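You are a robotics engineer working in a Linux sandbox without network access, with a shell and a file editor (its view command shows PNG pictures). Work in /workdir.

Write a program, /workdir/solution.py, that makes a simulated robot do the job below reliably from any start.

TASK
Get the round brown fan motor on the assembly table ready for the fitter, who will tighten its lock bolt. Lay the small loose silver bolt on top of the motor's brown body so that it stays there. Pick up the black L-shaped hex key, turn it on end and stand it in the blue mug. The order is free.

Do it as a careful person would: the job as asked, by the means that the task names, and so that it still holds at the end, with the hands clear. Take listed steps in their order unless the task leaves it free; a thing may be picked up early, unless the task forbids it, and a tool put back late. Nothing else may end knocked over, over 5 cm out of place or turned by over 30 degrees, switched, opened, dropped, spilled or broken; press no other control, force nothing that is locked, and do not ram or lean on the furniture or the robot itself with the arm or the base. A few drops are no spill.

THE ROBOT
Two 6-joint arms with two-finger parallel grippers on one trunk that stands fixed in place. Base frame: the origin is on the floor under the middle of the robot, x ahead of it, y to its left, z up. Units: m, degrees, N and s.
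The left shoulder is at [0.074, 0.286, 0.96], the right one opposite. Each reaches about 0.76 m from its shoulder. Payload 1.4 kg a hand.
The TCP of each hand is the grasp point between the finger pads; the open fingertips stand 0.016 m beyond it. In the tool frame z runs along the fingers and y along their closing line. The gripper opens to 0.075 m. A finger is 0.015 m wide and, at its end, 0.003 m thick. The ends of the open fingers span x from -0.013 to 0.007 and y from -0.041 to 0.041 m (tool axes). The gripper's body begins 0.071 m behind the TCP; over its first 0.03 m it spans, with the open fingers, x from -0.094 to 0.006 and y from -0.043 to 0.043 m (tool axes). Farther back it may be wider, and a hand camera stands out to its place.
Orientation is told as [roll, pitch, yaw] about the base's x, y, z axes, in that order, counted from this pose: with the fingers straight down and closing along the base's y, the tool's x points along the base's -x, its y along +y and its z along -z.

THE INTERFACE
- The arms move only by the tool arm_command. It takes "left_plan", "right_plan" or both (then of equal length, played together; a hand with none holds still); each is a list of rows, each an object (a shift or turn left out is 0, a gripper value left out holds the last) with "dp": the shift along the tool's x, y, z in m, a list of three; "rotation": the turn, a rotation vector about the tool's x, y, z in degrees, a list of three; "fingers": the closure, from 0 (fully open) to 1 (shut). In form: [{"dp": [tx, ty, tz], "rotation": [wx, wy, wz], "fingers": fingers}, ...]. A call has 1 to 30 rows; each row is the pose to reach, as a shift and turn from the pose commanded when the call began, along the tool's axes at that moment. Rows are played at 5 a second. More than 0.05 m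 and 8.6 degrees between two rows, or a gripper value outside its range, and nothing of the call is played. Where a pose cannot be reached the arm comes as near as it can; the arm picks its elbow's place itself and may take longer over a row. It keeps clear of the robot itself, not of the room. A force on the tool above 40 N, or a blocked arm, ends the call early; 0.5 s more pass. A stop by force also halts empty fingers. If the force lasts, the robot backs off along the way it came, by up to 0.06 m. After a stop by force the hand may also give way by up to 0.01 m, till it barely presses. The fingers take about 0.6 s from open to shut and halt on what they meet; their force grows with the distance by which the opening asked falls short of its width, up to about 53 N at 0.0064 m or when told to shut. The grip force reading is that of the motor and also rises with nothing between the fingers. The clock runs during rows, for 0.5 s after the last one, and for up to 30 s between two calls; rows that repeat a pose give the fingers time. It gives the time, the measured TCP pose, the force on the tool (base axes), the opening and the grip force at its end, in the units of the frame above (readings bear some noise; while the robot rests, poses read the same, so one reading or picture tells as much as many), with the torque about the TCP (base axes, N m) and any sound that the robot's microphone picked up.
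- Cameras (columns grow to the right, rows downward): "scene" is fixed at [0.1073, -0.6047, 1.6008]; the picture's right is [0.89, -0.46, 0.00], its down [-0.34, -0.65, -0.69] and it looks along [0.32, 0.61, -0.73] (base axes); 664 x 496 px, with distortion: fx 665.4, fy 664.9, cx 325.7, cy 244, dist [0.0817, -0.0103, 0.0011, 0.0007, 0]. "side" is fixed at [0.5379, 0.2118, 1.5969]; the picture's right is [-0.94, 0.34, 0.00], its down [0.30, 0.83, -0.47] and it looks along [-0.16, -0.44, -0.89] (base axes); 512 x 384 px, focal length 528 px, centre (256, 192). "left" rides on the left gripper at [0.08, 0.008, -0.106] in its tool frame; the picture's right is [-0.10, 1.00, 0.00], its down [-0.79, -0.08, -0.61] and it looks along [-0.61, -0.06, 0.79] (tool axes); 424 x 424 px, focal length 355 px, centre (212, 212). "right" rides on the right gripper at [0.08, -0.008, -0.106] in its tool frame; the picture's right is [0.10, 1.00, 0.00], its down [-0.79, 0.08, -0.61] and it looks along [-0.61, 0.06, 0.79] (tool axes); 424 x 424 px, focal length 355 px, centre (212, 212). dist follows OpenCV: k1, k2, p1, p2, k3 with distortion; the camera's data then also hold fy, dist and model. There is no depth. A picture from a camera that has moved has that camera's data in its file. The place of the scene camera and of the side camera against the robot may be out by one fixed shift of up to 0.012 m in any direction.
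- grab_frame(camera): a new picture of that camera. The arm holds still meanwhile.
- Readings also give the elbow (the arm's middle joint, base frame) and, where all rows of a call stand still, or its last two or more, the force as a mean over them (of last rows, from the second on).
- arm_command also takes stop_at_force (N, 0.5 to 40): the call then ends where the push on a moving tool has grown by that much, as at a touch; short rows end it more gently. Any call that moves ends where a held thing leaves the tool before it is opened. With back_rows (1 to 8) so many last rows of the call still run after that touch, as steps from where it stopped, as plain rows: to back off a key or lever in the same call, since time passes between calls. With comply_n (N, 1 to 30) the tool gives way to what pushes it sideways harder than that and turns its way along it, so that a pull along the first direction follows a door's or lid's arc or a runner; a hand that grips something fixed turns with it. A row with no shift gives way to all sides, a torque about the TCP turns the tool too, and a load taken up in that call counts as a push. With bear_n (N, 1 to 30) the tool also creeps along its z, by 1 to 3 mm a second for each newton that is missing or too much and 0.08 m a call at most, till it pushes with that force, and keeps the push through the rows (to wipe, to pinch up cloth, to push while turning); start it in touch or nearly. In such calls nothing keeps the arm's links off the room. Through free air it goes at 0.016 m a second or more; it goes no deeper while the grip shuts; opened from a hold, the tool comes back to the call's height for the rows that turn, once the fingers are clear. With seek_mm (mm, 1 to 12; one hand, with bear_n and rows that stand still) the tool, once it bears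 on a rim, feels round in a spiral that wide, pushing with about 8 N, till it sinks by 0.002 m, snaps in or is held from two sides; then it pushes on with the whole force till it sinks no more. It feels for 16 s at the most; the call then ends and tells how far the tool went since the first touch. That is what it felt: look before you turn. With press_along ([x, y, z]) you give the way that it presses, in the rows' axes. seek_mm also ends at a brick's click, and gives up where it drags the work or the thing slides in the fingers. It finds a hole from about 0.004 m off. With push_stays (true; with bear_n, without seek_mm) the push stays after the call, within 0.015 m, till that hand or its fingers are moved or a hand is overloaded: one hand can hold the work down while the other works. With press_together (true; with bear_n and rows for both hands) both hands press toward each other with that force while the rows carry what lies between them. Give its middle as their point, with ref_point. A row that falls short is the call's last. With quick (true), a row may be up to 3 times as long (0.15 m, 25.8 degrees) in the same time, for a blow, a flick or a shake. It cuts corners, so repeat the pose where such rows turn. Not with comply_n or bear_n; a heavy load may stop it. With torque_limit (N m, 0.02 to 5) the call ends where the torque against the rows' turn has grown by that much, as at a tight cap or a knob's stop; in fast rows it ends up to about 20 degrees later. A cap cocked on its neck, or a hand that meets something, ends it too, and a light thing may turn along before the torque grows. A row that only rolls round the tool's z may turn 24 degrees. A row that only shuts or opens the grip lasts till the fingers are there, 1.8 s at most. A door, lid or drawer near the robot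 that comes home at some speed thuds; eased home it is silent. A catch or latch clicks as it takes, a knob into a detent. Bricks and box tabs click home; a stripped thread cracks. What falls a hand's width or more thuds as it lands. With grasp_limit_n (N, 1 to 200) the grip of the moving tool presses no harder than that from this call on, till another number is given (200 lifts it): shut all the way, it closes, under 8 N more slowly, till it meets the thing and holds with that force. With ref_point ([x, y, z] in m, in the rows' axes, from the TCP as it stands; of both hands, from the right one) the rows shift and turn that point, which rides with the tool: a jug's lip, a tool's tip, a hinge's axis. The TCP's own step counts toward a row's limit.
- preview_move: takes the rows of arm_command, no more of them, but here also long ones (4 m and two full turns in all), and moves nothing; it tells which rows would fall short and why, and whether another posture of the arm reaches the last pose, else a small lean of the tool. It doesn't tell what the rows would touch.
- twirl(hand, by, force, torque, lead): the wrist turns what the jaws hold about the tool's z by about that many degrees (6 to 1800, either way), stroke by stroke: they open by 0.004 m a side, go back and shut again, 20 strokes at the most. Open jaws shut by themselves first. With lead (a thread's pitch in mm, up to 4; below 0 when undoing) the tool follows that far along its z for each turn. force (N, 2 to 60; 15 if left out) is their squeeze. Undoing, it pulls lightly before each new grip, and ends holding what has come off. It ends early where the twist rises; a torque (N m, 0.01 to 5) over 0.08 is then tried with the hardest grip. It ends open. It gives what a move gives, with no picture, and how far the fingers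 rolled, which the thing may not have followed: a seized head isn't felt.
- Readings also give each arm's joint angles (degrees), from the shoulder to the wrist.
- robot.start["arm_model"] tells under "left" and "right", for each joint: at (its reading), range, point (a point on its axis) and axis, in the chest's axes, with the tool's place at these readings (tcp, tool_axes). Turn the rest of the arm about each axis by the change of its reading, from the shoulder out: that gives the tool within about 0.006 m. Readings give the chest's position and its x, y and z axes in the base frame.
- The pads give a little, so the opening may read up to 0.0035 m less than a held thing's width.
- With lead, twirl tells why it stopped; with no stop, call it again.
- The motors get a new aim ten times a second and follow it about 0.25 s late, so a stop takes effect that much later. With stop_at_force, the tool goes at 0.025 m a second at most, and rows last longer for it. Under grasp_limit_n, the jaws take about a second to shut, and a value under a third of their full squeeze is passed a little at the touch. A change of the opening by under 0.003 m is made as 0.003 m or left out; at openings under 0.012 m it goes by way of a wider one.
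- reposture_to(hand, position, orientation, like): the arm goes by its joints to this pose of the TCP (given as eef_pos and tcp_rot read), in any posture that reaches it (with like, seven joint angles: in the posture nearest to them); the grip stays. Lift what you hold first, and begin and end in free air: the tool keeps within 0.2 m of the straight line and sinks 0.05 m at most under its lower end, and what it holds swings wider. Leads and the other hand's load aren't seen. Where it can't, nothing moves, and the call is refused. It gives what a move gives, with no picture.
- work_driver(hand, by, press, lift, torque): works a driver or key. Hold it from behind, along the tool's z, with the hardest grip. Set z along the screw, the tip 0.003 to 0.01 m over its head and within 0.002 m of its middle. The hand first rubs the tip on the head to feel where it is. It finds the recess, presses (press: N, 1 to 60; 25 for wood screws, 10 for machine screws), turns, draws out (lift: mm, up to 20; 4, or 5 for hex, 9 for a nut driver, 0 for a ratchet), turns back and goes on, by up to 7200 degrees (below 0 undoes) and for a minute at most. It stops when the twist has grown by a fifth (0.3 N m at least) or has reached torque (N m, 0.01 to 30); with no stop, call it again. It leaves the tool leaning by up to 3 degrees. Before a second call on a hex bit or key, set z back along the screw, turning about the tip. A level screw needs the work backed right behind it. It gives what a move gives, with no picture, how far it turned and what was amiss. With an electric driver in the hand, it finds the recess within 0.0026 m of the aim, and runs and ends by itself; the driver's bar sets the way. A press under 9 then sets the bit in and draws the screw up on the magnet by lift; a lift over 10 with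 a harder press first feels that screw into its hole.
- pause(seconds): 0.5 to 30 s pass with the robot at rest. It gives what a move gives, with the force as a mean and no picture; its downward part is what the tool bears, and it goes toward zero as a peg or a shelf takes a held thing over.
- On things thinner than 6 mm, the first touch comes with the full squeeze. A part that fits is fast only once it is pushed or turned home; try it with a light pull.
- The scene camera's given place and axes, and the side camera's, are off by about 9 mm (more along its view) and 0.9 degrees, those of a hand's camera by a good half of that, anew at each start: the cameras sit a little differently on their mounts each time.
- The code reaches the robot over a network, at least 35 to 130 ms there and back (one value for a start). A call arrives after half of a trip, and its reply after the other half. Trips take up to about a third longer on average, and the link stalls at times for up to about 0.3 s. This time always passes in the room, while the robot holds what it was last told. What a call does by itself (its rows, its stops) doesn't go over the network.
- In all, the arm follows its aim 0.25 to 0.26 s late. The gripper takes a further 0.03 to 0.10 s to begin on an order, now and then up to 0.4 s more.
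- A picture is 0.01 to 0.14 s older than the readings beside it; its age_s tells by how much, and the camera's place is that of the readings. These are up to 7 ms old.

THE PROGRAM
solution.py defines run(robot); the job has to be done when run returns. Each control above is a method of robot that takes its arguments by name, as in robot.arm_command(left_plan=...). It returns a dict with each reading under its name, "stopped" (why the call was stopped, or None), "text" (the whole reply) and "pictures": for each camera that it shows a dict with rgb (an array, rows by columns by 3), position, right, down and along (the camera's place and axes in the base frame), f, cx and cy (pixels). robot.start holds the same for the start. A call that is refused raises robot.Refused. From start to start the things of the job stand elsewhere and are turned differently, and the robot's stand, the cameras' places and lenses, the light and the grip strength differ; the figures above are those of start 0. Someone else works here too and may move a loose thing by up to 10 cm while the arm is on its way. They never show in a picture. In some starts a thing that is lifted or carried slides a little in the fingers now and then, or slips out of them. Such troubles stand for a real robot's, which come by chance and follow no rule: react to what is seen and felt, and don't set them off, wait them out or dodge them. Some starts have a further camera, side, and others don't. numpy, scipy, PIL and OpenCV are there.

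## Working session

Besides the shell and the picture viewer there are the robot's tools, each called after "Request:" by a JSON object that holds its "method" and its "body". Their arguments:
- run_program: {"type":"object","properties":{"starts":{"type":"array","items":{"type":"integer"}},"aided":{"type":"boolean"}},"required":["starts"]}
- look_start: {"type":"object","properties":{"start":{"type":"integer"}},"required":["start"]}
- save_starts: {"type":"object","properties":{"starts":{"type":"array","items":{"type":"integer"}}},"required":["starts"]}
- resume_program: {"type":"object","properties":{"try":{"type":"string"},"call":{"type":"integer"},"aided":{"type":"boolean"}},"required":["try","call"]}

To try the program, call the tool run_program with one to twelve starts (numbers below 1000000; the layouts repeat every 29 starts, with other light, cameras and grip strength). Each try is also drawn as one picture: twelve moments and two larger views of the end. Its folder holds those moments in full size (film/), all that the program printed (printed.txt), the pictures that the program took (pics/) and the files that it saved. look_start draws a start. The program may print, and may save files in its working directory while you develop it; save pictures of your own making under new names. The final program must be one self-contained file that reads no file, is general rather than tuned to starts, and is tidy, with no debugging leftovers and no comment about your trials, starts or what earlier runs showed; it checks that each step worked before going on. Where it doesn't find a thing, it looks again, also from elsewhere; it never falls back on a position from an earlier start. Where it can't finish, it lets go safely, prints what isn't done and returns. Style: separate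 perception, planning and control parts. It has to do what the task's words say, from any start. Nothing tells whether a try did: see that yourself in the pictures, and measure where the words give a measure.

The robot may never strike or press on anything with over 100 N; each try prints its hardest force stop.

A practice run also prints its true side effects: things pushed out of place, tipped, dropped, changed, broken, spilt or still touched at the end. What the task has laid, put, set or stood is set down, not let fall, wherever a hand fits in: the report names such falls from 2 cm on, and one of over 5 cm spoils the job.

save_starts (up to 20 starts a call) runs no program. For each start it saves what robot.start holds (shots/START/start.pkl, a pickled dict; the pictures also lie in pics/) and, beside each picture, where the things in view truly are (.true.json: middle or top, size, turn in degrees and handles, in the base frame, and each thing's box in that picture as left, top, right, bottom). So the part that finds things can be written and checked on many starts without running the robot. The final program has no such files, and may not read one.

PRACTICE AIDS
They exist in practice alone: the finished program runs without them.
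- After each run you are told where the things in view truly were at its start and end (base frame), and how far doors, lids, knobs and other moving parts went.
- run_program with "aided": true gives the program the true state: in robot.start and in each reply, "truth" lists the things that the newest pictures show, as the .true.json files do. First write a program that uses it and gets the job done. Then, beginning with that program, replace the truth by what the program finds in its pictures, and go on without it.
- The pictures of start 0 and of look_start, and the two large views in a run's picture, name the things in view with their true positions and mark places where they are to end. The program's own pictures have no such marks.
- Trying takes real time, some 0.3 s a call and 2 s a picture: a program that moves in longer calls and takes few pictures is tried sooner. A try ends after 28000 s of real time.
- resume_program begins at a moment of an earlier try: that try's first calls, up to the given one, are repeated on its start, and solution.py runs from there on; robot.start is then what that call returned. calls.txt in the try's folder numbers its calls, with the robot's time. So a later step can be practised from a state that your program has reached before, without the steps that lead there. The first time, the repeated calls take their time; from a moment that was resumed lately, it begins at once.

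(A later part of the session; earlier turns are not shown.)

```bash
cd /workdir && wc -l src/*.py && awk 'length>120 {print FILENAME": "FNR}' src/[0-9]*.py && cat src/00_head.py src/10_geometry.py
```

```text
    48 src/00_head.py
   216 src/10_geometry.py
   645 src/20_perception.py
   142 src/30_calibration.py
   410 src/40_planning.py
   139 src/50_control.py
   221 src/55_tracking.py
   265 src/60_job.py
    74 src/dev_tail.py
    47 src/x1_tail.py
    76 src/x2_tail.py
    80 src/x3_tail.py
    70 src/x4_tail.py
    17 src/x5_tail.py
    49 src/xbase.py
  2499 total
src/40_planning.py: 352
"""Lay the loose bolt on the fan motor and stand the hex key in the blue mug.

Parts: geometry, perception, calibration, planning, control and the job itself.
Lengths are in metres and angles in degrees; places are in the base frame.
"""
from contextlib import contextmanager
from copy import copy
from dataclasses import dataclass, field, replace
from typing import Callable

import cv2
import numpy as np
from scipy import ndimage
from scipy.optimize import least_squares
from scipy.spatial import cKDTree
from scipy.spatial.transform import Rotation

# ---------------------------------------------------------------------------
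# Dimensions of the things, the table and the hand
# ---------------------------------------------------------------------------
TABLE_Z = 0.78
WORK_AREA = ((0.22, 0.80), (-0.62, 0.44))       # x and y range that is searched
POST_AREA = ((0.40, 0.80), (0.08, 0.48))

MOTOR_PROFILE = ((0.062, 0.0056), (0.0718, 0.0262), (0.0718, 0.0312),
                 (0.0652, 0.0472), (0.0412, 0.057))  # (radius, height) of the body
MOTOR_HULL = ((0.064, 0.0), (0.073, 0.021), (0.073, 0.034), (0.067, 0.047), (0.050, 0.057))
MOTOR_RADIUS, MOTOR_HEIGHT, MOTOR_FLAT_RADIUS = 0.073, 0.057, 0.048
SHAFT_RADIUS, SHAFT_HEIGHT = 0.008, 0.115

MUG_PROFILE = ((0.0366, 0.0), (0.0399, 0.004), (0.0402, 0.067))
MUG_RADIUS, MUG_HEIGHT, MUG_FLOOR = 0.043, 0.080, 0.004
RIM_RADIUS, RIM_HEIGHT = 0.0431, 0.0785
HANDLE_LOOP = np.array([(0.056, 0.066), (0.064, 0.064), (0.070, 0.057), (0.072, 0.048),
                        (0.070, 0.039), (0.065, 0.031), (0.057, 0.024)])      # (radius, height)
HANDLE_REACH, HANDLE_HEIGHT = 0.075, 0.07

KEY_LONG, KEY_SHORT, KEY_RADIUS = 0.0922, 0.033, 0.0027   # legs from the corner
BOLT_LENGTH, BOLT_HEAD_LENGTH = 0.036, 0.006
BOLT_SHANK_RADIUS, BOLT_HEAD_RADIUS, BOLT_AXIS_HEIGHT = 0.0031, 0.0057, 0.004
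POST_SIDE, TOTE_HEIGHT, STORES_HEIGHT = 0.036, 0.145, 0.19
REST_HEIGHT = {"motor": 0.0, "mug": 0.0, "key": KEY_RADIUS, "bolt": BOLT_AXIS_HEIGHT}

FULL_OPENING = 0.075
TIP_Z, TIP_X = 0.016, (-0.004, 0.006)           # end of a finger, tool frame
TIP_HALF_THICKNESS = 0.0017
FINGER_ENDS = np.array([[x, 0.0, TIP_Z] for x in TIP_X])
PAD_CORNERS = np.array([[-0.017, 0.0, 0.0], *FINGER_ENDS, [TIP_X[1], 0.0, -0.010]])
# ---------------------------------------------------------------------------
# Geometry
# ---------------------------------------------------------------------------
UP = np.array([0.0, 0.0, 1.0])
FINGERS_DOWN = np.diag([-1.0, 1.0, -1.0])


def turn(vector):
    """Rotation matrix of a rotation vector (or of many) given in degrees."""
    vector = np.radians(np.asarray(vector, float))
    half_turns = np.linalg.norm(vector, axis=-1)[..., None, None] / np.pi
    cross = np.cross(np.eye(3), vector[..., None, :])
    return np.eye(3) + np.sinc(half_turns) * cross + np.sinc(half_turns / 2) ** 2 / 2 * cross @ cross


def turned(matrix, vector):
    return np.einsum("...ij,...j->...i", matrix, vector)


def turn_of(matrix):
    """Rotation vector, in degrees, of a rotation matrix."""
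    return np.degrees(Rotation.from_matrix(matrix).as_rotvec())


def level(angle):
    """Horizontal unit vector (or vectors) at this angle from the base's x."""
    angle = np.radians(angle)
    return np.stack([np.cos(angle), np.sin(angle), np.zeros_like(angle)], -1)


def bearing(vector):
    return np.degrees(np.arctan2(vector[..., 1], vector[..., 0]))


def wrap(angle):
    return (angle + 180.0) % 360.0 - 180.0


def gap(a, b):
    """Horizontal distance between two places."""
    return float(np.hypot(a[0] - b[0], a[1] - b[1]))


def tool_axes(yaw, lean):
    """Tool axes with a level closing line; with lean > 0 the fingers point towards yaw."""
    yaw, lean = np.broadcast_arrays(np.asarray(yaw, float), np.radians(lean))
    ahead, sine, cosine = level(yaw), np.sin(lean)[..., None], np.cos(lean)[..., None]
    return np.stack([-cosine * ahead - sine * UP, level(yaw + 90.0), sine * ahead - cosine * UP], -1)


def ring(radius, height, count=48):
    return level(np.arange(count) * 360.0 / count) * radius + UP * height


def combinations(*choices):
    """Flat arrays that together run through every combination of the choices."""
    return [grid.ravel() for grid in np.meshgrid(*choices, indexing="ij")]


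@dataclass
class Pose:
    """A place of the TCP with the yaw and lean of the tool, or an array of such poses."""
    point: np.ndarray
    yaw: float
    lean: float

    @property
    def axes(self):
        return tool_axes(self.yaw, self.lean)

    def __getitem__(self, index):
        return Pose(self.point[index], self.yaw[index], self.lean[index])

    def shifted(self, shift):
        return Pose(self.point + shift, self.yaw, self.lean)

    def raised(self, height):
        return self.shifted(UP * height)

    @staticmethod
    def carrying(tool_point, place, yaw, lean):
        """The pose that brings a point of the tool frame to a place."""
        return Pose(place - turned(tool_axes(yaw, lean), tool_point), yaw, lean)

    @staticmethod
    def along(waypoints, shift, angle):
        """Poses on the straight lines from the first waypoint on, at most this far apart."""
        corners = np.array([np.r_[pose.point, pose.yaw, pose.lean] for pose in waypoints])
        steps = []
        for start, end in zip(corners, corners[1:]):
            count = 1 + int(max(np.linalg.norm((end - start)[:3]) / shift, np.linalg.norm((end - start)[3:]) / angle))
            steps.append(np.linspace(start, end, count + 1)[1:])
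        steps = np.concatenate(steps)
        return Pose(steps[:, :3], steps[:, 3], steps[:, 4])


class Camera:
    """A pinhole camera, or an array of them; the columns of axes are right, down and along."""

    def __init__(self, position, axes, focal, centre, distortion=None):
        self.position, self.axes = position, axes
        self.focal, self.centre, self.distortion = focal, centre, distortion

    @staticmethod
    def of(picture):
        axes = np.column_stack([picture[name] for name in ("right", "down", "along")])
        return Camera(np.array(picture["position"], float), Rotation.from_matrix(axes).as_matrix(),
                      np.array([picture["f"], picture.get("fy", picture["f"])]),
                      np.array([picture["cx"], picture["cy"]]), picture.get("dist"))

    def placed(self, position, axes):
        return Camera(position, axes, self.focal, self.centre, self.distortion)

    def depth(self, points):
        return (points - self.position) @ self.axes[:, 2]

    def project(self, points):
        if self.axes.ndim == 2:
            local = (points - self.position) @ self.axes
        else:
            local = turned(np.swapaxes(self.axes, -1, -2), points - self.position)
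        depth = np.maximum(local[..., 2], 1e-4)
        x, y = local[..., 0] / depth, local[..., 1] / depth
        if self.distortion is not None:
            k1, k2, p1, p2, k3 = self.distortion
            r = np.minimum(x * x + y * y, 1.0)
            gain = 1 + r * (k1 + r * (k2 + r * k3))
            x, y = (x * gain + 2 * p1 * x * y + p2 * (r + 2 * x * x),
                    y * gain + 2 * p2 * x * y + p1 * (r + 2 * y * y))
        return np.stack([x, y], -1) * self.focal + self.centre


@dataclass
class Posture:
    """TCP and tool axes with a point and the direction of each joint's axis, for one pose or many.

    slack is the angle left to the nearest joint limit; it is negative out of reach.
    """
    point: np.ndarray
    axes: np.ndarray
    pivots: np.ndarray
    directions: np.ndarray
    slack: float

    def with_joints_turned(self, angles):
        """TCP and tool axes after each joint has turned on by its angle; there may be many sets of angles."""
        point, axes = self.point, self.axes
        rotations = np.moveaxis(turn(angles[..., None] * self.directions), -3, 0)
        for pivot, rotation in zip(self.pivots[::-1], rotations[::-1]):
            point, axes = pivot + turned(rotation, point - pivot), rotation @ axes
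        return point, axes


class Kinematics:
    """An arm with a swing joint, three parallel joints, a tilt and a roll, solved in closed form."""
    JOINTS = [0, 1, 3, 4, 5, 6]
    LEAST_BEND = 15.0

    def __init__(self, start, hand):
        model, chest = start["arm_model"][hand], np.array(start["chest position"])
        readings, ranges, pivots, directions = (np.array(model[name])[self.JOINTS]
                                                for name in ("at", "range", "point", "axis"))
        tcp, tool = np.array(model["tcp"]), np.array(model["tool_axes"]).T
        wrist = pivots[5] + directions[5] * ((pivots[4] - pivots[5]) @ directions[5])
        self.base, self.wrist = pivots[0] + chest, tool.T @ (wrist - tcp)
        swing = bearing(wrist - pivots[0])
        chain = (np.array([*pivots[1:4], wrist]) - pivots[0]) @ np.column_stack([level(swing), UP])
        self.shoulder, self.links = chain[0], np.linalg.norm(np.diff(chain, axis=0), axis=1)
        angles, _, own_directions = self.solve(tcp + chest, tool)
        signs = np.sign((own_directions * directions).sum(1))
        self.low, self.high = np.sort(angles[:, None] + signs[:, None] * (ranges - readings[:, None])).T
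        self.low[2] = max(self.low[2], self.LEAST_BEND)

    def solve(self, points, axes):
        wrist, along = points + axes @ self.wrist - self.base, axes[..., 2]
        swing = bearing(wrist)
        out, side = level(swing), level(swing + 90.0)

        def link(length, dip):
            return length * (np.cos(dip)[..., None] * out - np.sin(dip)[..., None] * UP)

        def dip_of(vector):
            return np.arctan2(-vector[..., 2], (vector * out).sum(-1))

        upper, fore, last = self.links
        shoulder, hand_dip = self.shoulder[0] * out + self.shoulder[1] * UP, dip_of(along)
        knuckle = wrist - link(last, hand_dip)
        span = np.linalg.norm(knuckle - shoulder, axis=-1)
        bend = np.arccos(np.clip((span ** 2 - upper ** 2 - fore ** 2) / (2 * upper * fore), -1, 1))
        upper_dip = dip_of(knuckle - shoulder) - np.arctan2(fore * np.sin(bend), upper + fore * np.cos(bend))
        sideways = np.einsum("...i,...ij->...j", side, axes)
        angles = np.degrees(np.stack([np.radians(swing), upper_dip, bend, hand_dip - upper_dip - bend,
                                      np.arcsin(np.clip(sideways[..., 2], -1, 1)),
                                      np.arctan2(sideways[..., 0], sideways[..., 1])], -1))
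        pivots = np.stack([0 * wrist, shoulder, shoulder + link(upper, upper_dip), knuckle, wrist, wrist], -2)
        directions = np.stack([0 * side + UP, side, side, side, np.cross(link(1.0, hand_dip), side), along], -2)
        return angles, pivots + self.base, directions

    def facing(self, place):
        """Direction of a place as seen from the arm's base."""
        return bearing(place - self.base)

    def unwound(self, yaw, place):
        """The yaw, by whole turns, nearest to the direction in which the arm reaches."""
        return self.facing(place) + wrap(yaw - self.facing(place))

    def posture(self, points, axes):
        angles, pivots, directions = self.solve(points, axes)
        return Posture(points, axes, pivots, directions, np.minimum(angles - self.low, self.high - angles).min(-1))

    def offset(self, angles, shift):
        """The arm whose joints truly stand this much beyond their readings, and whose base is shifted so."""
        other = copy(self)
        other.base, other.low, other.high = self.base + shift, self.low + angles, self.high + angles
        other.low[2] = max(other.low[2], self.LEAST_BEND)
        return other
```

```bash
cd /workdir && cat src/20_perception.py
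```

```text
# ---------------------------------------------------------------------------
# Perception
# ---------------------------------------------------------------------------
@dataclass
class Thing:
    """Something seen in a picture.

    place is the foot of the motor's or mug's axis, the corner of the key or the
    middle of the bolt. heading points along the key's long leg or the bolt's
    shank; side tells on which side the key's short leg lies. marks
    are points of the thing's own frame with their pixels. Where the thing's size and
    shape tell it, distance is that of the first mark from the camera, and upright is
    the thing's axis in the camera's frame with the doubt about it in degrees.
    """
    name: str
    place: np.ndarray
    heading: float = None
    side: int = 1
    score: float = 0.0
    marks: list = field(default_factory=list)
    distance: float = None
    upright: tuple = None


def middle_of(thing):
    return thing.place + KEY_LONG / 2 * level(thing.heading) if thing.name == "key" else thing.place


def points_of(thing):
    """Points along the lying key, from the corner to the tip and then along the short leg, or along the bolt."""
    if thing.name == "bolt":
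        along, across = np.linspace(-0.013, 0.013, 3), np.zeros(3)
    else:
        along, across = np.r_[np.linspace(0.0, KEY_LONG, 6), 0, 0], np.r_[np.zeros(6), 0.5, 1] * KEY_SHORT * thing.side
    heading = np.asarray(thing.heading)[..., None]
    return thing.place[..., None, :] + along[:, None] * level(heading) + across[:, None] * level(heading + 90.0)


def seen_anew(thing, old, new):
    """Where a thing is if the camera that saw it was truly the new one."""
    height = thing.marks[0][0] if thing.distance else np.zeros(3)
    ends = thing.place + height + [np.zeros(3), 0.03 * level(thing.heading or 0.0)]
    rays = (ends - old.position) @ old.axes @ new.axes.T
    if thing.distance:
        return replace(thing, place=new.position + rays[0] - height)
    ends = new.position + rays * (thing.place[2] - new.position[2]) / rays[:, 2:]
    return replace(thing, place=ends[0], heading=bearing(ends[1] - ends[0]))


class View:
    """A colour-balanced picture with its camera and the pixels that the hand leaves free."""

    def __init__(self, rgb, camera, hidden=None):
        self.camera = camera
        self.free = np.ones(rgb.shape[:2], np.float32)
        if hidden is not None:
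            self.free[hidden] = 0.0
        colour = rgb.astype(np.float32)
        top, bottom = colour.max(2), colour.min(2)
        grey = (top - bottom < 0.3 * top) & (top > 55) & (top < 245) & (self.free > 0)
        if grey.sum() > 500:
            tint = np.median(colour[grey] / colour[grey].mean(1, keepdims=True), axis=0)
            colour /= tint
        self.colour = colour
        self.light = colour.max(2)
        smooth = cv2.GaussianBlur(colour, (0, 0), 0.8)
        red, green, blue = smooth.transpose(2, 0, 1)
        self.redness = (red - green) / (red + green + 10)
        self.blueness = (blue - np.maximum(red, green)) / (blue + red + 10)
        self.tinted = (smooth.max(2) - smooth.min(2)) / (smooth.max(2) + 10)

    def turned_about(self, point, rotation):
        """The same picture with its camera swung round a point."""
        other, camera = copy(self), self.camera
        other.camera = camera.placed(point + rotation @ (camera.position - point), rotation @ camera.axes)
        return other

    def at_pixels(self, image, pixels):
        flat = pixels.reshape(-1, 2)
        values = ndimage.map_coordinates(image, [flat[:, 1], flat[:, 0]], order=1, mode="constant")
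        return values.reshape(pixels.shape[:-1])

    def at(self, image, points):
        return self.at_pixels(image, self.camera.project(points))

    def pixel_size(self, point):
        return float(self.camera.depth(point) / self.camera.focal[0])


class PlanView:
    """A view resampled on a level grid; the first index runs along heading, the second to its left."""

    def __init__(self, view, origin, extent, step, heading=0.0):
        self.step = step
        self.first, self.second = (np.arange(low, high + step / 2, step) for low, high in extent)
        self.points = (origin + self.first[:, None, None] * level(heading)
                       + self.second[None, :, None] * level(heading + 90.0))
        self.pixels = np.clip(view.camera.project(self.points), -1e4, 1e4).astype(np.float32)
        self.free = self.of(view.free, cv2.BORDER_CONSTANT) > 0.99

    def of(self, image, border=cv2.BORDER_REPLICATE):
        return cv2.remap(image, self.pixels[..., 0], self.pixels[..., 1], cv2.INTER_LINEAR, borderMode=border)

    def cells(self, length):
        """The odd number of cells nearest to a length."""
        return 2 * int(length / self.step / 2) + 1

    def disc(self, diameter):
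        return cv2.getStructuringElement(cv2.MORPH_ELLIPSE, (self.cells(diameter),) * 2)

    def lookup(self, image, cells):
        index = np.rint(cells).astype(int)
        return image[np.clip(index[..., 0], 0, image.shape[0] - 1), np.clip(index[..., 1], 0, image.shape[1] - 1)]


def search_area(view, height, step, near, radius):
    """Plan view of the whole work area, or of the surroundings of a place."""
    if near is None:
        return PlanView(view, UP * (TABLE_Z + height), WORK_AREA, step)
    return PlanView(view, np.array([near[0], near[1], TABLE_Z + height]), [(-radius, radius)] * 2, step)


def in_work_area(points):
    low, high = np.transpose(WORK_AREA)
    return ((points[..., :2] >= low) & (points[..., :2] <= high)).all(-1)


def table_like(view, plan):
    """Cells that are as pale and colourless as the bare table."""
    light, plain = plan.of(view.light), (plan.of(view.tinted) < 0.13) & plan.free
    if plain.sum() < 50:
        return plain
    usual = np.percentile(light[plain], 65)
    return plain & (light > 0.55 * usual) & (light < 1.6 * usual)


def pattern(along, across, angles, step):
    """Cell offsets of a set of points, for each of the angles."""
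    along, across = np.broadcast_arrays(np.asarray(along, float), np.asarray(across, float))
    return (along.ravel()[:, None] * level(angles)[:, None, :2]
            + across.ravel()[:, None] * level(angles + 90.0)[:, None, :2]) / step


# --- fingers ---------------------------------------------------------------
def finger_outline(opening, side):
    """Outline of one finger as the hand camera sees it, in the tool frame."""
    outline = np.array([[-0.085, 0.0, -0.060], [-0.051, 0.0, -0.046], [-0.037, 0.0, -0.036],
                        [-0.017, 0.0, 0.0], [-0.004, 0.0, 0.0143], [0.006, 0.0004, 0.016],
                        [0.006, 0.003, 0.016], [0.0055, 0.0082, -0.010], [0.0055, 0.020, -0.038],
                        [0.0055, 0.030, -0.062], [-0.040, 0.060, -0.090]])
    return (outline + [0.0, opening / 2, 0.0]) * [1, side, 1]


def fingertip(side):
    return np.array([TIP_X[1], side * (FULL_OPENING / 2 + TIP_HALF_THICKNESS), TIP_Z])


def hand_mask(mount, opening, shape, margin):
    """Pixels hidden by the fingers and the gripper's body; mount is the camera in the tool frame."""
    mask = np.zeros(shape, np.uint8)
    for side in (-1, 1):
        cv2.fillPoly(mask, [np.rint(mount.project(finger_outline(opening, side))).astype(np.int32)], 1)
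    body = np.array([[-0.002, -0.2, -0.058], [-0.002, 0.2, -0.058], [0.0, 0.2, -0.11], [0.0, -0.2, -0.11]])
    cv2.fillPoly(mask, [np.rint(mount.project(body)).astype(np.int32)], 1)
    return cv2.dilate(mask, cv2.getStructuringElement(cv2.MORPH_ELLIPSE, (2 * margin + 1,) * 2)) > 0


def find_fingertip(rgb, mount, side):
    """Pixel of the tip of a fully open finger, or None where it does not stand out."""
    light = np.log(cv2.GaussianBlur(rgb.max(2).astype(np.float32), (0, 0), 0.6) + 10)
    size, apex, reach, fine = 45, np.array([22, 10]), 42, 8
    expected = mount.project(fingertip(side))
    corners = mount.project(finger_outline(FULL_OPENING, side)) - expected + apex
    shape = np.zeros((size * fine, size * fine), np.float32)
    cv2.fillPoly(shape, [np.rint((corners + 0.5) * fine - 0.5).astype(np.int32)], 1.0)
    shape = cv2.resize(shape, (size, size), interpolation=cv2.INTER_AREA)
    left, top = np.maximum(np.rint(expected).astype(int) - apex - reach, 0)
    match = cv2.matchTemplate(light[top:top + size + 2 * reach, left:left + size + 2 * reach], 1.0 - shape,
                              cv2.TM_CCOEFF_NORMED)
    _, best, _, (u, v) = cv2.minMaxLoc(match[1:-1, 1:-1])
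    if best < 0.91:
        return None
    nudge = [(line[0] - line[2]) / (2 * (line[0] - 2 * line[1] + line[2]) - 1e-9)
             for line in (match[v + 1, u:u + 3], match[v:v + 3, u + 1])]
    return np.array([left + u + 1, top + v + 1]) + apex + nudge


# --- motor and mug ---------------------------------------------------------
def outline_of(camera, points, count):
    """Evenly spread points on the outline of a convex body, with outward normals in the picture."""
    pixels = camera.project(points)
    hull = cv2.convexHull(pixels.astype(np.float32), returnPoints=False)[:, 0]
    hull = np.r_[hull, hull[0]]
    sides = np.diff(pixels[hull], axis=0)
    lengths = np.linalg.norm(sides, axis=1) + 1e-9
    run = np.r_[0.0, np.cumsum(lengths)]
    stations = (np.arange(count) + 0.5) * run[-1] / count
    index = np.searchsorted(run, stations) - 1
    share = ((stations - run[index]) / lengths[index])[:, None]
    normals = sides[index, ::-1] * [1, -1] / lengths[index, None]
    return points[hull[index]] * (1 - share) + points[hull[index + 1]] * share, normals


def silhouette(view, points):
    """Pixels that a convex body with these corners covers."""
    mask = np.zeros(view.free.shape, np.float32)
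    return cv2.fillConvexPoly(mask, cv2.convexHull(np.rint(view.camera.project(points)).astype(np.int32)), 1.0)


def motor_body(place, inset=0.0):
    return place + np.concatenate([ring(radius - inset, height - inset / 2) for radius, height in MOTOR_PROFILE])


def motor_shaft(place, margin=0.0):
    return place + np.r_[ring(SHAFT_RADIUS + margin, MOTOR_HEIGHT), ring(SHAFT_RADIUS + margin, SHAFT_HEIGHT)]


@dataclass
class Contour:
    """Points of a thing where an image falls outwards (order 1) or has a dark line (order 2)."""
    points: np.ndarray
    normals: np.ndarray
    image: np.ndarray
    least: float
    order: int = 1

    def search(self, view, reach):
        """Offset of the best match along each normal, whether it is a clear one, and whether the point is in sight."""
        offsets = np.arange(-reach - 2.5, reach + 2.51, 0.5)
        track = view.camera.project(self.points)[:, None] + self.normals[:, None] * offsets[None, :, None]
        free = ndimage.minimum_filter1d(view.at_pixels(view.free, track), 11, axis=1) > 0.99
        match = (ndimage.gaussian_filter1d(view.at_pixels(self.image, track), 2.0, axis=1, order=self.order)
                 * (-5.0) ** self.order * free)
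        peak = 5 + np.argmax((match * (1 - 0.4 * (offsets / (reach + 2.5)) ** 2))[:, 5:-5], axis=1)
        before, at, after = (match[np.arange(len(match)), peak + k] for k in (-1, 0, 1))
        nudge = np.clip((before - after) / np.minimum(2 * (before - 2 * at + after), -1e-9), -0.5, 0.5)
        return offsets[peak] + 0.5 * nudge, (at > self.least) & (before > 0) & (after > 0), free[:, len(offsets) // 2]


def motor_contours(view, place):
    """The brown body against the table, and the bare shaft against the body."""
    excess = view.colour[..., 0] - view.colour[..., 1]
    paint = excess / max(np.percentile(view.at(excess, place + ring(0.05, 0.055, 24)), 70), 8.0)
    points, normals = outline_of(view.camera, motor_shaft(place), 30)
    against_body = view.at(silhouette(view, motor_body(place, 0.004)), points) > 0.99
    shown = against_body & (points[:, 2] > place[2] + MOTOR_HEIGHT + 0.008)
    return [Contour(*outline_of(view.camera, motor_body(place), 90), paint, 0.2),
            Contour(points[shown], normals[shown], -paint, 0.15)]


def mug_contours(view, place):
    """The blue wall against the table, and the black bead of the rim."""
    body = np.concatenate([ring(radius, height) for radius, height in MUG_PROFILE]) + place
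    points, normals = outline_of(view.camera, body, 70)
    low = points[:, 2] < place[2] + MUG_PROFILE[-1][1] - 0.004
    wall = Contour(points[low], normals[low], (view.colour[..., 2] - view.colour[..., 0]) / 60.0, 0.12)
    points, normals = outline_of(view.camera, place + ring(RIM_RADIUS, RIM_HEIGHT), 60)
    sight = view.camera.position - points
    shown = (sight[:, 2] > 0.01) | (((points - place) * sight)[:, :2].sum(1) > 0)
    return [wall, Contour(points[shown], normals[shown], np.log(view.light + 15), 0.3, 2)]


def fit_round_thing(view, name, place):
    """Shift and tilt the motor or the mug till its contours match the picture; the share that do is its score."""
    contours_of, middle = (motor_contours, UP * 0.035) if name == "motor" else (mug_contours, UP * 0.045)
    pixel, tilt = view.pixel_size(place + middle), np.zeros(2)
    for reach, tilt_spread in ((0.016, 0.3), (0.010, 1.0), (0.006, 4.0), (0.004, 4.0), (0.003, 4.0), (0.003, 4.0)):
        if view.camera.depth(place + middle) < 0.06:
            return None
        reach = max(reach / pixel, 2.5)
        prior = np.diag(1 / np.array([0.05, 0.05, 0.008, tilt_spread, tilt_spread]) ** 2)
        found = [(each.points, each.normals, *each.search(view, reach)) for each in contours_of(view, place)]
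        points, normals, offsets, strong, seen = map(np.concatenate, zip(*found))
        if strong.sum() < 12:
            return None
        pixels = view.camera.project(points)
        motions = [*np.eye(3), *(np.cross(np.radians(axis), points - place - middle) for axis in np.eye(3)[:2])]
        slope = np.column_stack([((view.camera.project(points + 1e-4 * motion) - pixels) * normals).sum(1) / 1e-4
                                 for motion in motions])
        step, tolerance = np.zeros(5), max(reach / 4, 0.7)
        for _ in range(6):
            weight = strong / (1 + ((offsets - slope @ step) / tolerance) ** 2) / 4
            doubt = np.linalg.inv(slope.T @ (slope * weight[:, None]) + prior)
            step = doubt @ (slope.T @ (weight * offsets) - prior @ np.r_[0.0, 0.0, place[2] - TABLE_Z, tilt])
        place, tilt = place + step[:3], tilt + step[3:]
        view = view.turned_about(place + middle, turn(-np.r_[step[3:], 0.0]))
    matched = strong & (np.abs(offsets - slope @ step) < max(1.2, 0.0015 / pixel))
    if abs(place[2] - TABLE_Z) > 0.04:
        return None
    return Thing(name, place, score=float(matched.sum() / (0.6 * seen.sum() + 0.4 * len(seen))),
                 marks=[(middle, view.camera.project(place + middle))],
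                 distance=float(np.linalg.norm(place + middle - view.camera.position)),
                 upright=(UP @ view.camera.axes, float(np.sqrt(np.trace(doubt[3:, 3:])))))


def find_round_thing(view, name, painted, radius, near, search):
< truncated lines 297-390 >
...plan.first - length / 2) > length / 2 + 0.011
    used, amiss = solid & within, (solid & beyond) | (clear & within & (width < 0.0005))
    if used.sum() < 12 or amiss.sum() * plan.step > 0.008:
        return None
    middle = (dark @ plan.second) / (dark.sum(1) + 1e-9)
    for _ in range(3):
        slant, offset = np.polyfit(plan.first[used], middle[used], 1)
        misses = np.abs(middle - slant * plan.first - offset)
        used &= misses < max(0.0004, 2.5 * np.median(misses[used]))
    point, heading = corner + offset * level(heading + 90.0), heading + np.degrees(np.arctan(slant))
    last = np.flatnonzero(used | (solid & (misses < 0.002))).max()
    if last + 12 >= len(width) or not clear[last - 5:last + 12].all() or width[last + 6:last + 12].max() > 0.001:
        return point, heading, None
    filled = np.minimum(width[last - 5:last + 12] / np.median(width[used]), 1)
    reach = plan.first[last - 5] + plan.step * (filled.sum() - 0.5)
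    sight = point + reach * level(heading) - view.camera.position
    reach -= 0.6 * KEY_RADIUS * abs(sight @ level(heading) / sight[2])
    return point, heading, point + reach * level(heading)


def follow_key(view, key):
    """The key near where it was, from its long leg and from those of its ends that are in sight."""
    for _ in range(2):
        long_leg = trace_leg(view, key.place, key.heading, KEY_LONG)
        if long_leg is None:
            return None
        point, heading, tip = long_leg
        short_leg = trace_leg(view, key.place, heading + 90.0 * key.side, KEY_SHORT)
        marks = []
        if short_leg:
            middle = short_leg[0] + 0.018 * level(short_leg[1])
            corner = point + ((middle - point) @ level(heading)) * level(heading)
            marks.append((np.zeros(3), view.camera.project(corner)))
        else:
            corner = point if tip is None else tip - KEY_LONG * level(heading)
        if tip is not None and abs(gap(tip, corner) / KEY_LONG - 1) < 0.12:
            marks.append((np.array([KEY_LONG, 0.0, 0.0]), view.camera.project(tip)))
        key = replace(key, place=corner, heading=wrap(heading), marks=marks)
    return key


# --- bolt ------------------------------------------------------------------
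def contrast_map(view, plan):
    """How much each cell differs in brightness from its wider surroundings."""
    light = plan.of(view.colour).mean(2)
    usual = cv2.medianBlur(np.clip(light, 0, 255).astype(np.uint8), plan.cells(0.03)).astype(np.float32)
    return np.abs(light - usual) / (usual + 10)


def split_off_brink(plan, edges):
    """The edges without the table's own long one, and the strip of cells along and just beyond that."""
    brink = cv2.morphologyEx(cv2.dilate(edges, np.ones((5, 1))), cv2.MORPH_OPEN, np.ones((1, plan.cells(0.11))))
    brink = cv2.dilate(brink, np.ones((1, 15)))
    return np.maximum(edges - 2 * brink, 0), cv2.dilate(brink, np.ones((13, 1)), anchor=(0, 3)) > 0.02


def find_bolt(view, near=None, search=0.15):
    """The bolt lying on the table: a short, colourless bar of shine and shade from which no edge runs on."""
    plan = search_area(view, BOLT_AXIS_HEIGHT, 0.0015, near, search)
    contrast = cv2.blur(contrast_map(view, plan), (3, 3)) * plan.free
    metal = np.clip((contrast - 0.04) / 0.14, 0, 1) * (plan.of(view.tinted) < 0.22)
    table = np.where(plan.free, table_like(view, plan) * np.clip((0.27 - contrast) / 0.2, 0, 1), 0.7)
    anchors = np.argwhere((cv2.blur(metal, (plan.cells(0.012),) * 2) > 0.2) & in_work_area(plan.points)
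                          & (cv2.blur(table, (plan.cells(0.06),) * 2) > 0.45))
    if len(anchors) == 0:
        return None
    anchors = anchors[::1 + len(anchors) // 5000]
    angles, along = np.arange(0.0, 180.0, 10.0), np.linspace(-0.015, 0.015, 7)
    bar = plan.lookup(metal, anchors[:, None, None] + pattern(along[:, None], [-0.0015, 0.0015], angles, plan.step))
    bar = 0.6 * bar.mean(2) + 0.4 * np.sort(bar, axis=2)[..., :5].mean(2)
    angles, bar = angles[bar.argmax(1)], bar.max(1)

    def values(image, along, across):
        return plan.lookup(image, anchors[:, None] + pattern(along, across, angles, plan.step))

    light = plan.of(view.light)
    in_sight = ndimage.minimum_filter(plan.free, 5)
    edges, brink = split_off_brink(plan, ndimage.gaussian_gradient_magnitude(np.log(light + 10), 1.0) * in_sight)
    fence = ring(1.0, 0.0, 80)[:, :2].T * [[0.031], [0.019]]
    own_edges = values(cv2.dilate(edges, np.ones((5, 5))), along, 0).mean(1)
    running_on = values(edges, *fence).max(1, initial=0.004) / (own_edges + 1e-6)
    black = values(light < 0.42 * np.median(light[table > 0.45]), along, 0).mean(1)
    alone = values(np.maximum(table, 0.95 * brink), *fence).mean(1) ** 3 * np.clip((0.55 - running_on) / 0.3, 0, 1)
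    scores = bar * alone * (1 - 0.6 * black) * np.where(values(in_sight, *fence).all(1), 1.0, 0.55)
    best = int(np.argmax(scores))
    if scores[best] < 0.25:
        return None
    bolt = Thing("bolt", plan.points[tuple(anchors[best])], angles[best], score=float(scores[best]))
    return refine_bolt(view, bolt)[0]


def bolt_outline(camera, place, heading):
    """Points on the outline of a lying bolt, with their outward normals in the picture."""
    circle = ring(1.0, 0.0, 12)[:, [2, 0, 1]]
    axes = turn([0, 0, heading]) @ turn([0, 4.0, 0])
    neck = BOLT_HEAD_LENGTH - BOLT_LENGTH / 2
    parts = []
    for ends, radius, count in (((-BOLT_LENGTH / 2, neck), BOLT_HEAD_RADIUS, 26),
                                ((neck, BOLT_LENGTH / 2), BOLT_SHANK_RADIUS, 44)):
        body = np.concatenate([circle * radius + [end, 0, 0] for end in ends]) @ axes.T + place
        parts.append((*outline_of(camera, body, count), cv2.convexHull(camera.project(body).astype(np.float32))))
    points, normals = [], []
    for (own, normal, _), (_, _, other) in zip(parts, parts[::-1]):
        outside = [cv2.pointPolygonTest(other, tuple(map(float, pixel)), False) < 0 for pixel in camera.project(own)]
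        points.append(own[outside])
        normals.append(normal[outside])
    return np.concatenate(points), np.concatenate(normals)


def refine_bolt(view, bolt):
    """Shift, turn and scale the bolt's outline onto the outermost sharp edges; its shadow has only soft ones.

    Gives the bolt and how well the outline fits (0 to 1).
    """
    light = np.log(cv2.GaussianBlur(view.colour.mean(2), (0, 0), 0.8) + 10)
    slopes = [cv2.Sobel(light, cv2.CV_32F, *order, scale=0.125) for order in ((1, 0), (0, 1))]
    slopes = [(slope - cv2.GaussianBlur(slope, (0, 0), 2.0)) * view.free for slope in slopes]
    beyond = max(0.002 / view.pixel_size(bolt.place), 4.0)

    def sharpness(pixels, normals):
        across = sum(view.at_pixels(slope, pixels) * normals[:, k] for k, slope in enumerate(slopes))
        return np.tanh(np.abs(across) / 0.025)

    def best_near(place, heading, scale, steps, swing, growth):
        shifts = np.column_stack(combinations(steps, steps, [0.0]))
        best = (-1.0,)
        for angle in heading + swing:
            points, normals = bolt_outline(view.camera, place, angle)
            axis = np.diff(view.camera.project(place + [np.zeros(3), 0.01 * level(angle)]), axis=0)[0]
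            weights = 1 + 2 * (normals @ axis) ** 2 / (axis @ axis)      # its ends are few points
            for size in scale * growth:
                pixels = view.camera.project(place + size * (points - place) + shifts[:, None])
                outermost = sharpness(pixels, normals) - sharpness(pixels + beyond * normals, normals)
                fits = outermost @ weights / weights.sum()
                best = max(best, (fits.max(), tuple(place + shifts[np.argmax(fits)]), angle, size))
        return best

    rough = [best_near(bolt.place, bolt.heading + flip, 1.0, np.linspace(-0.005, 0.005, 15),
                       np.linspace(-24.0, 24.0, 15), np.array([0.95, 1.0, 1.05])) for flip in (0.0, 180.0)]
    fit, place, heading, _ = max(best_near(np.array(place), heading, size, np.linspace(-0.0009, 0.0009, 7),
                                           np.linspace(-2.0, 2.0, 5), np.array([0.975, 1.0, 1.025]))
                                 for _, place, heading, size in rough)
    place = np.array(place)
    return replace(bolt, place=place, heading=wrap(heading), marks=[(np.zeros(3), view.camera.project(place))]), fit


# --- furniture -------------------------------------------------------------
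def post_evidence(view, feet):
    """For each place, how much the view shows a pale bar with two upright edges standing there."""
    sight = (feet - view.camera.position) * [1, 1, 0]
    sight /= np.linalg.norm(sight, axis=1, keepdims=True)
    across = np.cross(UP, sight)
    half_width = POST_SIDE / 2 * np.abs(across).sum(1, keepdims=True)
    light = np.log(cv2.GaussianBlur(view.colour.mean(2), (0, 0), 0.8) + 10)
    slope = np.dstack([cv2.Sobel(light, cv2.CV_32F, *order, scale=0.125) * view.free for order in ((1, 0), (0, 1))])
    pale = ((view.tinted < 0.25) & (view.light > 0.5 * np.percentile(view.light, 70))).astype(np.float32)

    def at(image, points):
        pixels = np.clip(view.camera.project(points), -1e4, 1e4).astype(np.float32)
        return cv2.remap(image, pixels, None, cv2.INTER_LINEAR)

    def bar(heights):
        """How well both edges show at these heights, how pale it is between them, and how much is in sight."""
        axis = feet + heights[:, None, None] * UP
        upward = view.camera.project(axis + 0.01 * UP) - view.camera.project(axis)
        normal = upward[..., ::-1] * [1, -1] / (np.linalg.norm(upward, axis=-1, keepdims=True) + 1e-9)
        seen, sides = at(view.free, axis), []
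        for side in (-1, 1):
            steep = np.max([np.abs((at(slope, axis + side * across * (half_width + play)) * normal).sum(-1))
                            for play in np.linspace(-0.003, 0.003, 5)], axis=0)
            sides.append((np.clip((steep - 0.008) / 0.025, 0, 1) * seen).sum(0) / (seen.sum(0) + 0.3))
        return np.minimum(*sides), (at(pale, axis) * seen).sum(0) / (seen.sum(0) + 1e-9), seen.mean(0)

    low, low_pale, low_seen = bar(np.linspace(0.008, 0.05, 5))
    high, high_pale, high_seen = bar(np.linspace(0.06, 0.26, 11))
    below = bar(np.linspace(-0.06, -0.025, 4))[0]
    return 0.6 * high * high_pale * np.minimum(high_seen / 0.3, 1) + 0.4 * low * low_pale * low_seen * (1 - below)


def find_post(views):
    """The shelf's post, where the evidence of all views meets."""
    feet = np.column_stack(combinations(*(np.arange(low, high, 0.004) for low, high in POST_AREA), [TABLE_Z]))
    scores = sum((post_evidence(view, feet) for view in views), np.zeros(len(feet)))
    best = int(np.argmax(scores))
    return Thing("post", feet[best], score=float(scores[best])) if scores[best] > 0.6 else None


def find_bare_table(view):
    """Cells in the middle of a stretch of bare table."""
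    plan = search_area(view, 0.0, 0.005, None, None)
    return plan.points[cv2.blur(table_like(view, plan).astype(np.float32), (plan.cells(0.06),) * 2) > 0.85]


def find_tote(view, mug):
    """Cells of the table under the big blue tote: blue is seen both at their foot and at the tote's height."""
    blue = cv2.morphologyEx((view.blueness > 0.15).astype(np.float32), cv2.MORPH_CLOSE, np.ones((5, 5))) * view.free
    foot, top = (search_area(view, height, 0.015, None, None) for height in (0.02, TOTE_HEIGHT - 0.02))
    cells = foot.points[(foot.of(blue) > 0.5) & (top.of(blue) > 0.5) & foot.free & top.free]
    return cells if mug is None else cells[np.linalg.norm((cells - mug.place)[:, :2], axis=1) > 0.13]


def follow(view, thing):
    """The thing as a close view shows it, if it is still about where it was."""
    if thing.name == "key":
        return follow_key(view, thing)
    if thing.name == "bolt":
        seen, fit = refine_bolt(view, thing)
        return seen if fit > 0.25 else None
    seen = fit_round_thing(view, thing.name, thing.place)
    return seen if seen and seen.score > 0.25 and gap(seen.place, thing.place) < 0.02 else None


FINDERS = {"motor": find_motor, "mug": find_mug, "key": find_key, "bolt": find_bolt}
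LEAST_SCORE = {"motor": 0.4, "mug": 0.4, "key": 0.79, "bolt": 0.5}       # where the thing is expected
SURE_SCORE = {"motor": 0.55, "mug": 0.5, "key": 0.83, "bolt": 0.65}      # anywhere on the table


# --- results ---------------------------------------------------------------
def bolt_on_motor(view, motor):
    """How clearly a thin colourless bar of the bolt's length lies on the paint of the motor's top (0 to 1)."""
    plan = PlanView(view, motor.place + UP * (MOTOR_HEIGHT + BOLT_AXIS_HEIGHT), [(-0.07, 0.07)] * 2, 0.001)
    redness = plan.of(view.redness)
    paint = np.maximum(cv2.morphologyEx(redness, cv2.MORPH_CLOSE, plan.disc(0.021)), 0.04)
    body, shaft = silhouette(view, motor_body(motor.place, 0.006)), silhouette(view, motor_shaft(motor.place, 0.003))
    bare = np.clip((0.6 - redness / paint) / 0.3, 0, 1) * plan.of(body * (1 - shaft)) * plan.free
    anchors = np.argwhere((bare > 0.2) & (np.hypot(plan.first[:, None], plan.second) < MOTOR_FLAT_RADIUS))
    if len(anchors) == 0:
        return 0.0
    bar = pattern(np.linspace(-0.016, 0.016, 17)[:, None], [-0.001, 0.001], np.arange(0.0, 180.0, 6.0), plan.step)
    return float(plan.lookup(bare, anchors[:, None, None] + bar).mean(2).max())


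def behind_mug_wall(view, ends):
    """Whether the mug's blue wall hides a bar with these ends, wherever it is below the rim."""
    bar = np.linspace(*ends, 60)
    bar = bar[bar[:, 2] < TABLE_Z + MUG_HEIGHT - 0.012]
    strips = bar + np.array([-0.010, 0.0, 0.010])[:, None, None] * view.camera.axes[:, 0]
    free = view.at(view.free, strips)
    blue = (view.at(view.colour[..., 2] - view.colour[..., 0], strips) > 20) * free      # true of its gloss as well
    return bool((blue.sum(1) > 0.5 * free.sum(1)).all())


def key_in_mug(view, mug):
    """How clearly a thin dark line runs down from the rim into the mug's pale inside (0 to 1)."""
    tops, feet = ring(RIM_RADIUS - 0.005, RIM_HEIGHT - 0.002, 120), np.r_[np.zeros((1, 3)), ring(0.02, 0.0, 8)]
    shares = np.linspace(0.0, 0.5, 20)[:, None, None, None]
    lines = mug.place + tops[:, None] + shares * (feet + UP * MUG_FLOOR - tops[:, None])
    sight = view.camera.position - lines
    at_mouth = lines + sight * (mug.place[2] + MUG_HEIGHT - lines[..., 2:]) / sight[..., 2:]
    shown = view.at(view.free, lines) * (np.linalg.norm((at_mouth - mug.place)[..., :2], axis=-1) < RIM_RADIUS - 0.007)
    across = np.cross(lines[-1] - lines[0], sight[0])
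    across /= np.linalg.norm(across, axis=-1, keepdims=True)
    light = np.log(cv2.GaussianBlur(view.colour[..., 0], (0, 0), 0.8) + 10)
    flanks = np.minimum(view.at(light, lines - 0.005 * across), view.at(light, lines + 0.005 * across))
    dark = np.clip((flanks - view.at(light, lines) - 0.15) / 0.4, 0, 1)
    return float(((dark * shown).sum(0) / np.maximum(shown.sum(0), 8)).max())
```

```bash
cd /workdir && sed -n 294,392p src/20_perception.py
```

```text
def find_round_thing(view, name, painted, radius, near, search):
    """The motor or the mug: a patch of its paint of the right size, then the fit of its outline."""
    plan = search_area(view, 0.04, 0.004, near, search + 0.1)
    paint = ((plan.of(painted.astype(np.float32)) > 0.5) & plan.free).astype(np.float32)
    inner, apart, outer = (cv2.filter2D(paint, -1, plan.disc(2 * radius + margin).astype(np.float32),
                                        borderType=cv2.BORDER_CONSTANT) for margin in (0.0, 0.10, 0.18))
    cover = (inner - (outer - apart)) / plan.disc(2 * radius).sum()
    starts = [] if near is None else [np.r_[near[:2], TABLE_Z]]
    for _ in range(2):
        cell = np.unravel_index(np.argmax(cover), cover.shape)
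        if cover[cell] > 0.06:
            cv2.circle(cover, (int(cell[1]), int(cell[0])), plan.cells(1.5 * radius), 0.0, -1)
            spot = np.r_[plan.points[cell][:2], TABLE_Z]
            starts += [spot + step * level(bearing(spot - view.camera.position)) for step in (0.0, 0.02, -0.02)]
    fits = [fit_round_thing(view, name, start) for start in starts]
    return max(filter(None, fits), key=lambda thing: thing.score, default=None)


def find_motor(view, near=None, search=0.15):
    return find_round_thing(view, "motor", view.redness > 0.09, MOTOR_RADIUS, near, search)


def find_mug(view, near=None, search=0.15):
    return find_round_thing(view, "mug", view.blueness > 0.15, MUG_RADIUS, near, search)


HANDLE_BEARINGS = np.arange(0.0, 360.0, 10.0)


def handle_signs(view, mug):
    """For each bearing: 1 if the mug's handle is seen there, -1 if it is seen not to be, 0 if that is hidden."""
    loops = mug.place + HANDLE_LOOP[:, :1] * level(HANDLE_BEARINGS)[:, None] + HANDLE_LOOP[:, 1:] * UP
    body = np.r_[ring(MUG_RADIUS + 0.003, -0.002), ring(MUG_RADIUS + 0.004, MUG_HEIGHT + 0.002)]
    beside = 1 - silhouette(view, mug.place + body)
    play = 2 * int(0.003 / view.pixel_size(mug.place)) + 1
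    blue = cv2.dilate((view.blueness > 0.12) * beside, np.ones((play, play)))
    return (view.at(view.free * beside, loops) * (2 * view.at(blue, loops) - 1)).mean(1)


def handle_bearings(signs):
    """The bearings in which the handle may point, after these signs of all views together."""
    return HANDLE_BEARINGS[signs >= (signs.max() / 2 if signs.max() > 0.3 else min(signs.max(), 0.0) - 0.3)]


# --- hex key ---------------------------------------------------------------
def find_key(view, near=None, search=0.2):
    """The key lying on the table: a thin dark L with pale table on both sides."""
    plan = search_area(view, KEY_RADIUS, 0.0015, near, search)
    light = plan.of(view.light)
    behind = cv2.morphologyEx(light, cv2.MORPH_CLOSE, plan.disc(0.017))
    dark = np.clip((1 - light / (behind + 5) - 0.2) / 0.3, 0, 1) * plan.free
    wide = np.where(plan.free, cv2.dilate(dark, np.ones((3, 3))), 0.3)
    table = np.where(plan.free, table_like(view, plan) * (1 - dark), 0.4)
    anchors = np.argwhere((dark > 0.5) & (cv2.blur(table, (plan.cells(0.025),) * 2) > 0.3))
    if len(anchors) == 0:
        return None
    anchors = anchors[::1 + len(anchors) // 4000]
    angles, lead = np.arange(0.0, 360.0, 2.0), 0.010
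    long_leg = np.linspace(0.0, KEY_LONG - lead - 0.006, 9)
    straight = plan.lookup(wide, anchors[:, None, None] + pattern(long_leg, 0, angles, plan.step)).mean(2)
    anchor, angle = np.unravel_index(np.argsort(-straight, axis=None)[:3000], straight.shape)

    def mean_of(image, along, across):
        return plan.lookup(image, anchors[anchor, None] + pattern(along, across, angles[angle], plan.step)).mean(1)

    stem = (straight[anchor, angle] * mean_of(table, long_leg[:, None], [-0.009, 0.009])
            - 0.5 * mean_of(dark, KEY_LONG - lead + np.array([0.010, 0.016]), 0)
            - 0.5 * mean_of(dark, -lead - np.array([0.008, 0.014]), 0))
    short_leg = np.linspace(0.010, KEY_SHORT - 0.004, 4)
    scores = np.array([0.6 * stem + 0.4 * mean_of(wide, -lead, side * short_leg)
                       * (0.5 + 0.5 * mean_of(table, [[-lead - 0.009], [-lead + 0.009]], side * short_leg))
                       for side in (-1, 1)])
    side, best = np.unravel_index(np.argmax(scores), scores.shape)
    if scores[side, best] < 0.62:
        return None
    heading = angles[angle[best]]
    corner = plan.points[tuple(anchors[anchor[best]])] - lead * level(heading)
    key = Thing("key", corner, heading, 2 * int(side) - 1, float(scores[side, best]))
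    return follow_key(view, key) or replace(key, marks=[(np.zeros(3), view.camera.project(corner))])


def trace_leg(view, corner, heading, length):
    """Centre line of a leg of the key as a point and a heading, and its end if that is in sight; or None."""
    sight = corner - view.camera.position
    half_width = KEY_RADIUS * min(np.hypot(1.0, sight @ level(heading + 90.0) / sight[2]), 3.0)     # seen at a slant
    extent = [(-0.022, length + 0.022), (-0.0063 - half_width, 0.0063 + half_width)]
    plan = PlanView(view, corner, extent, 0.0004, heading)
    light = plan.of(view.light)
    flank = np.minimum(light[:, :4].mean(1), light[:, -4:].mean(1))
    dark = np.clip((0.75 - light / (flank[:, None] + 1)) / 0.25, 0, 1)
    width = dark.sum(1) * plan.step
    clear = plan.free.all(1) & (flank > 0.6 * np.percentile(flank, 80))
    solid = clear & (width > 0.003) & (width < 0.0056 + 2 * half_width)
    within = (plan.first > 0.009) & (plan.first < length - 0.006)
    beyond = np.abs(plan.first - length / 2) > length / 2 + 0.011
    used, amiss = solid & within, (solid & beyond) | (clear & within & (width < 0.0005))
    if used.sum() < 12 or amiss.sum() * plan.step > 0.008:
```

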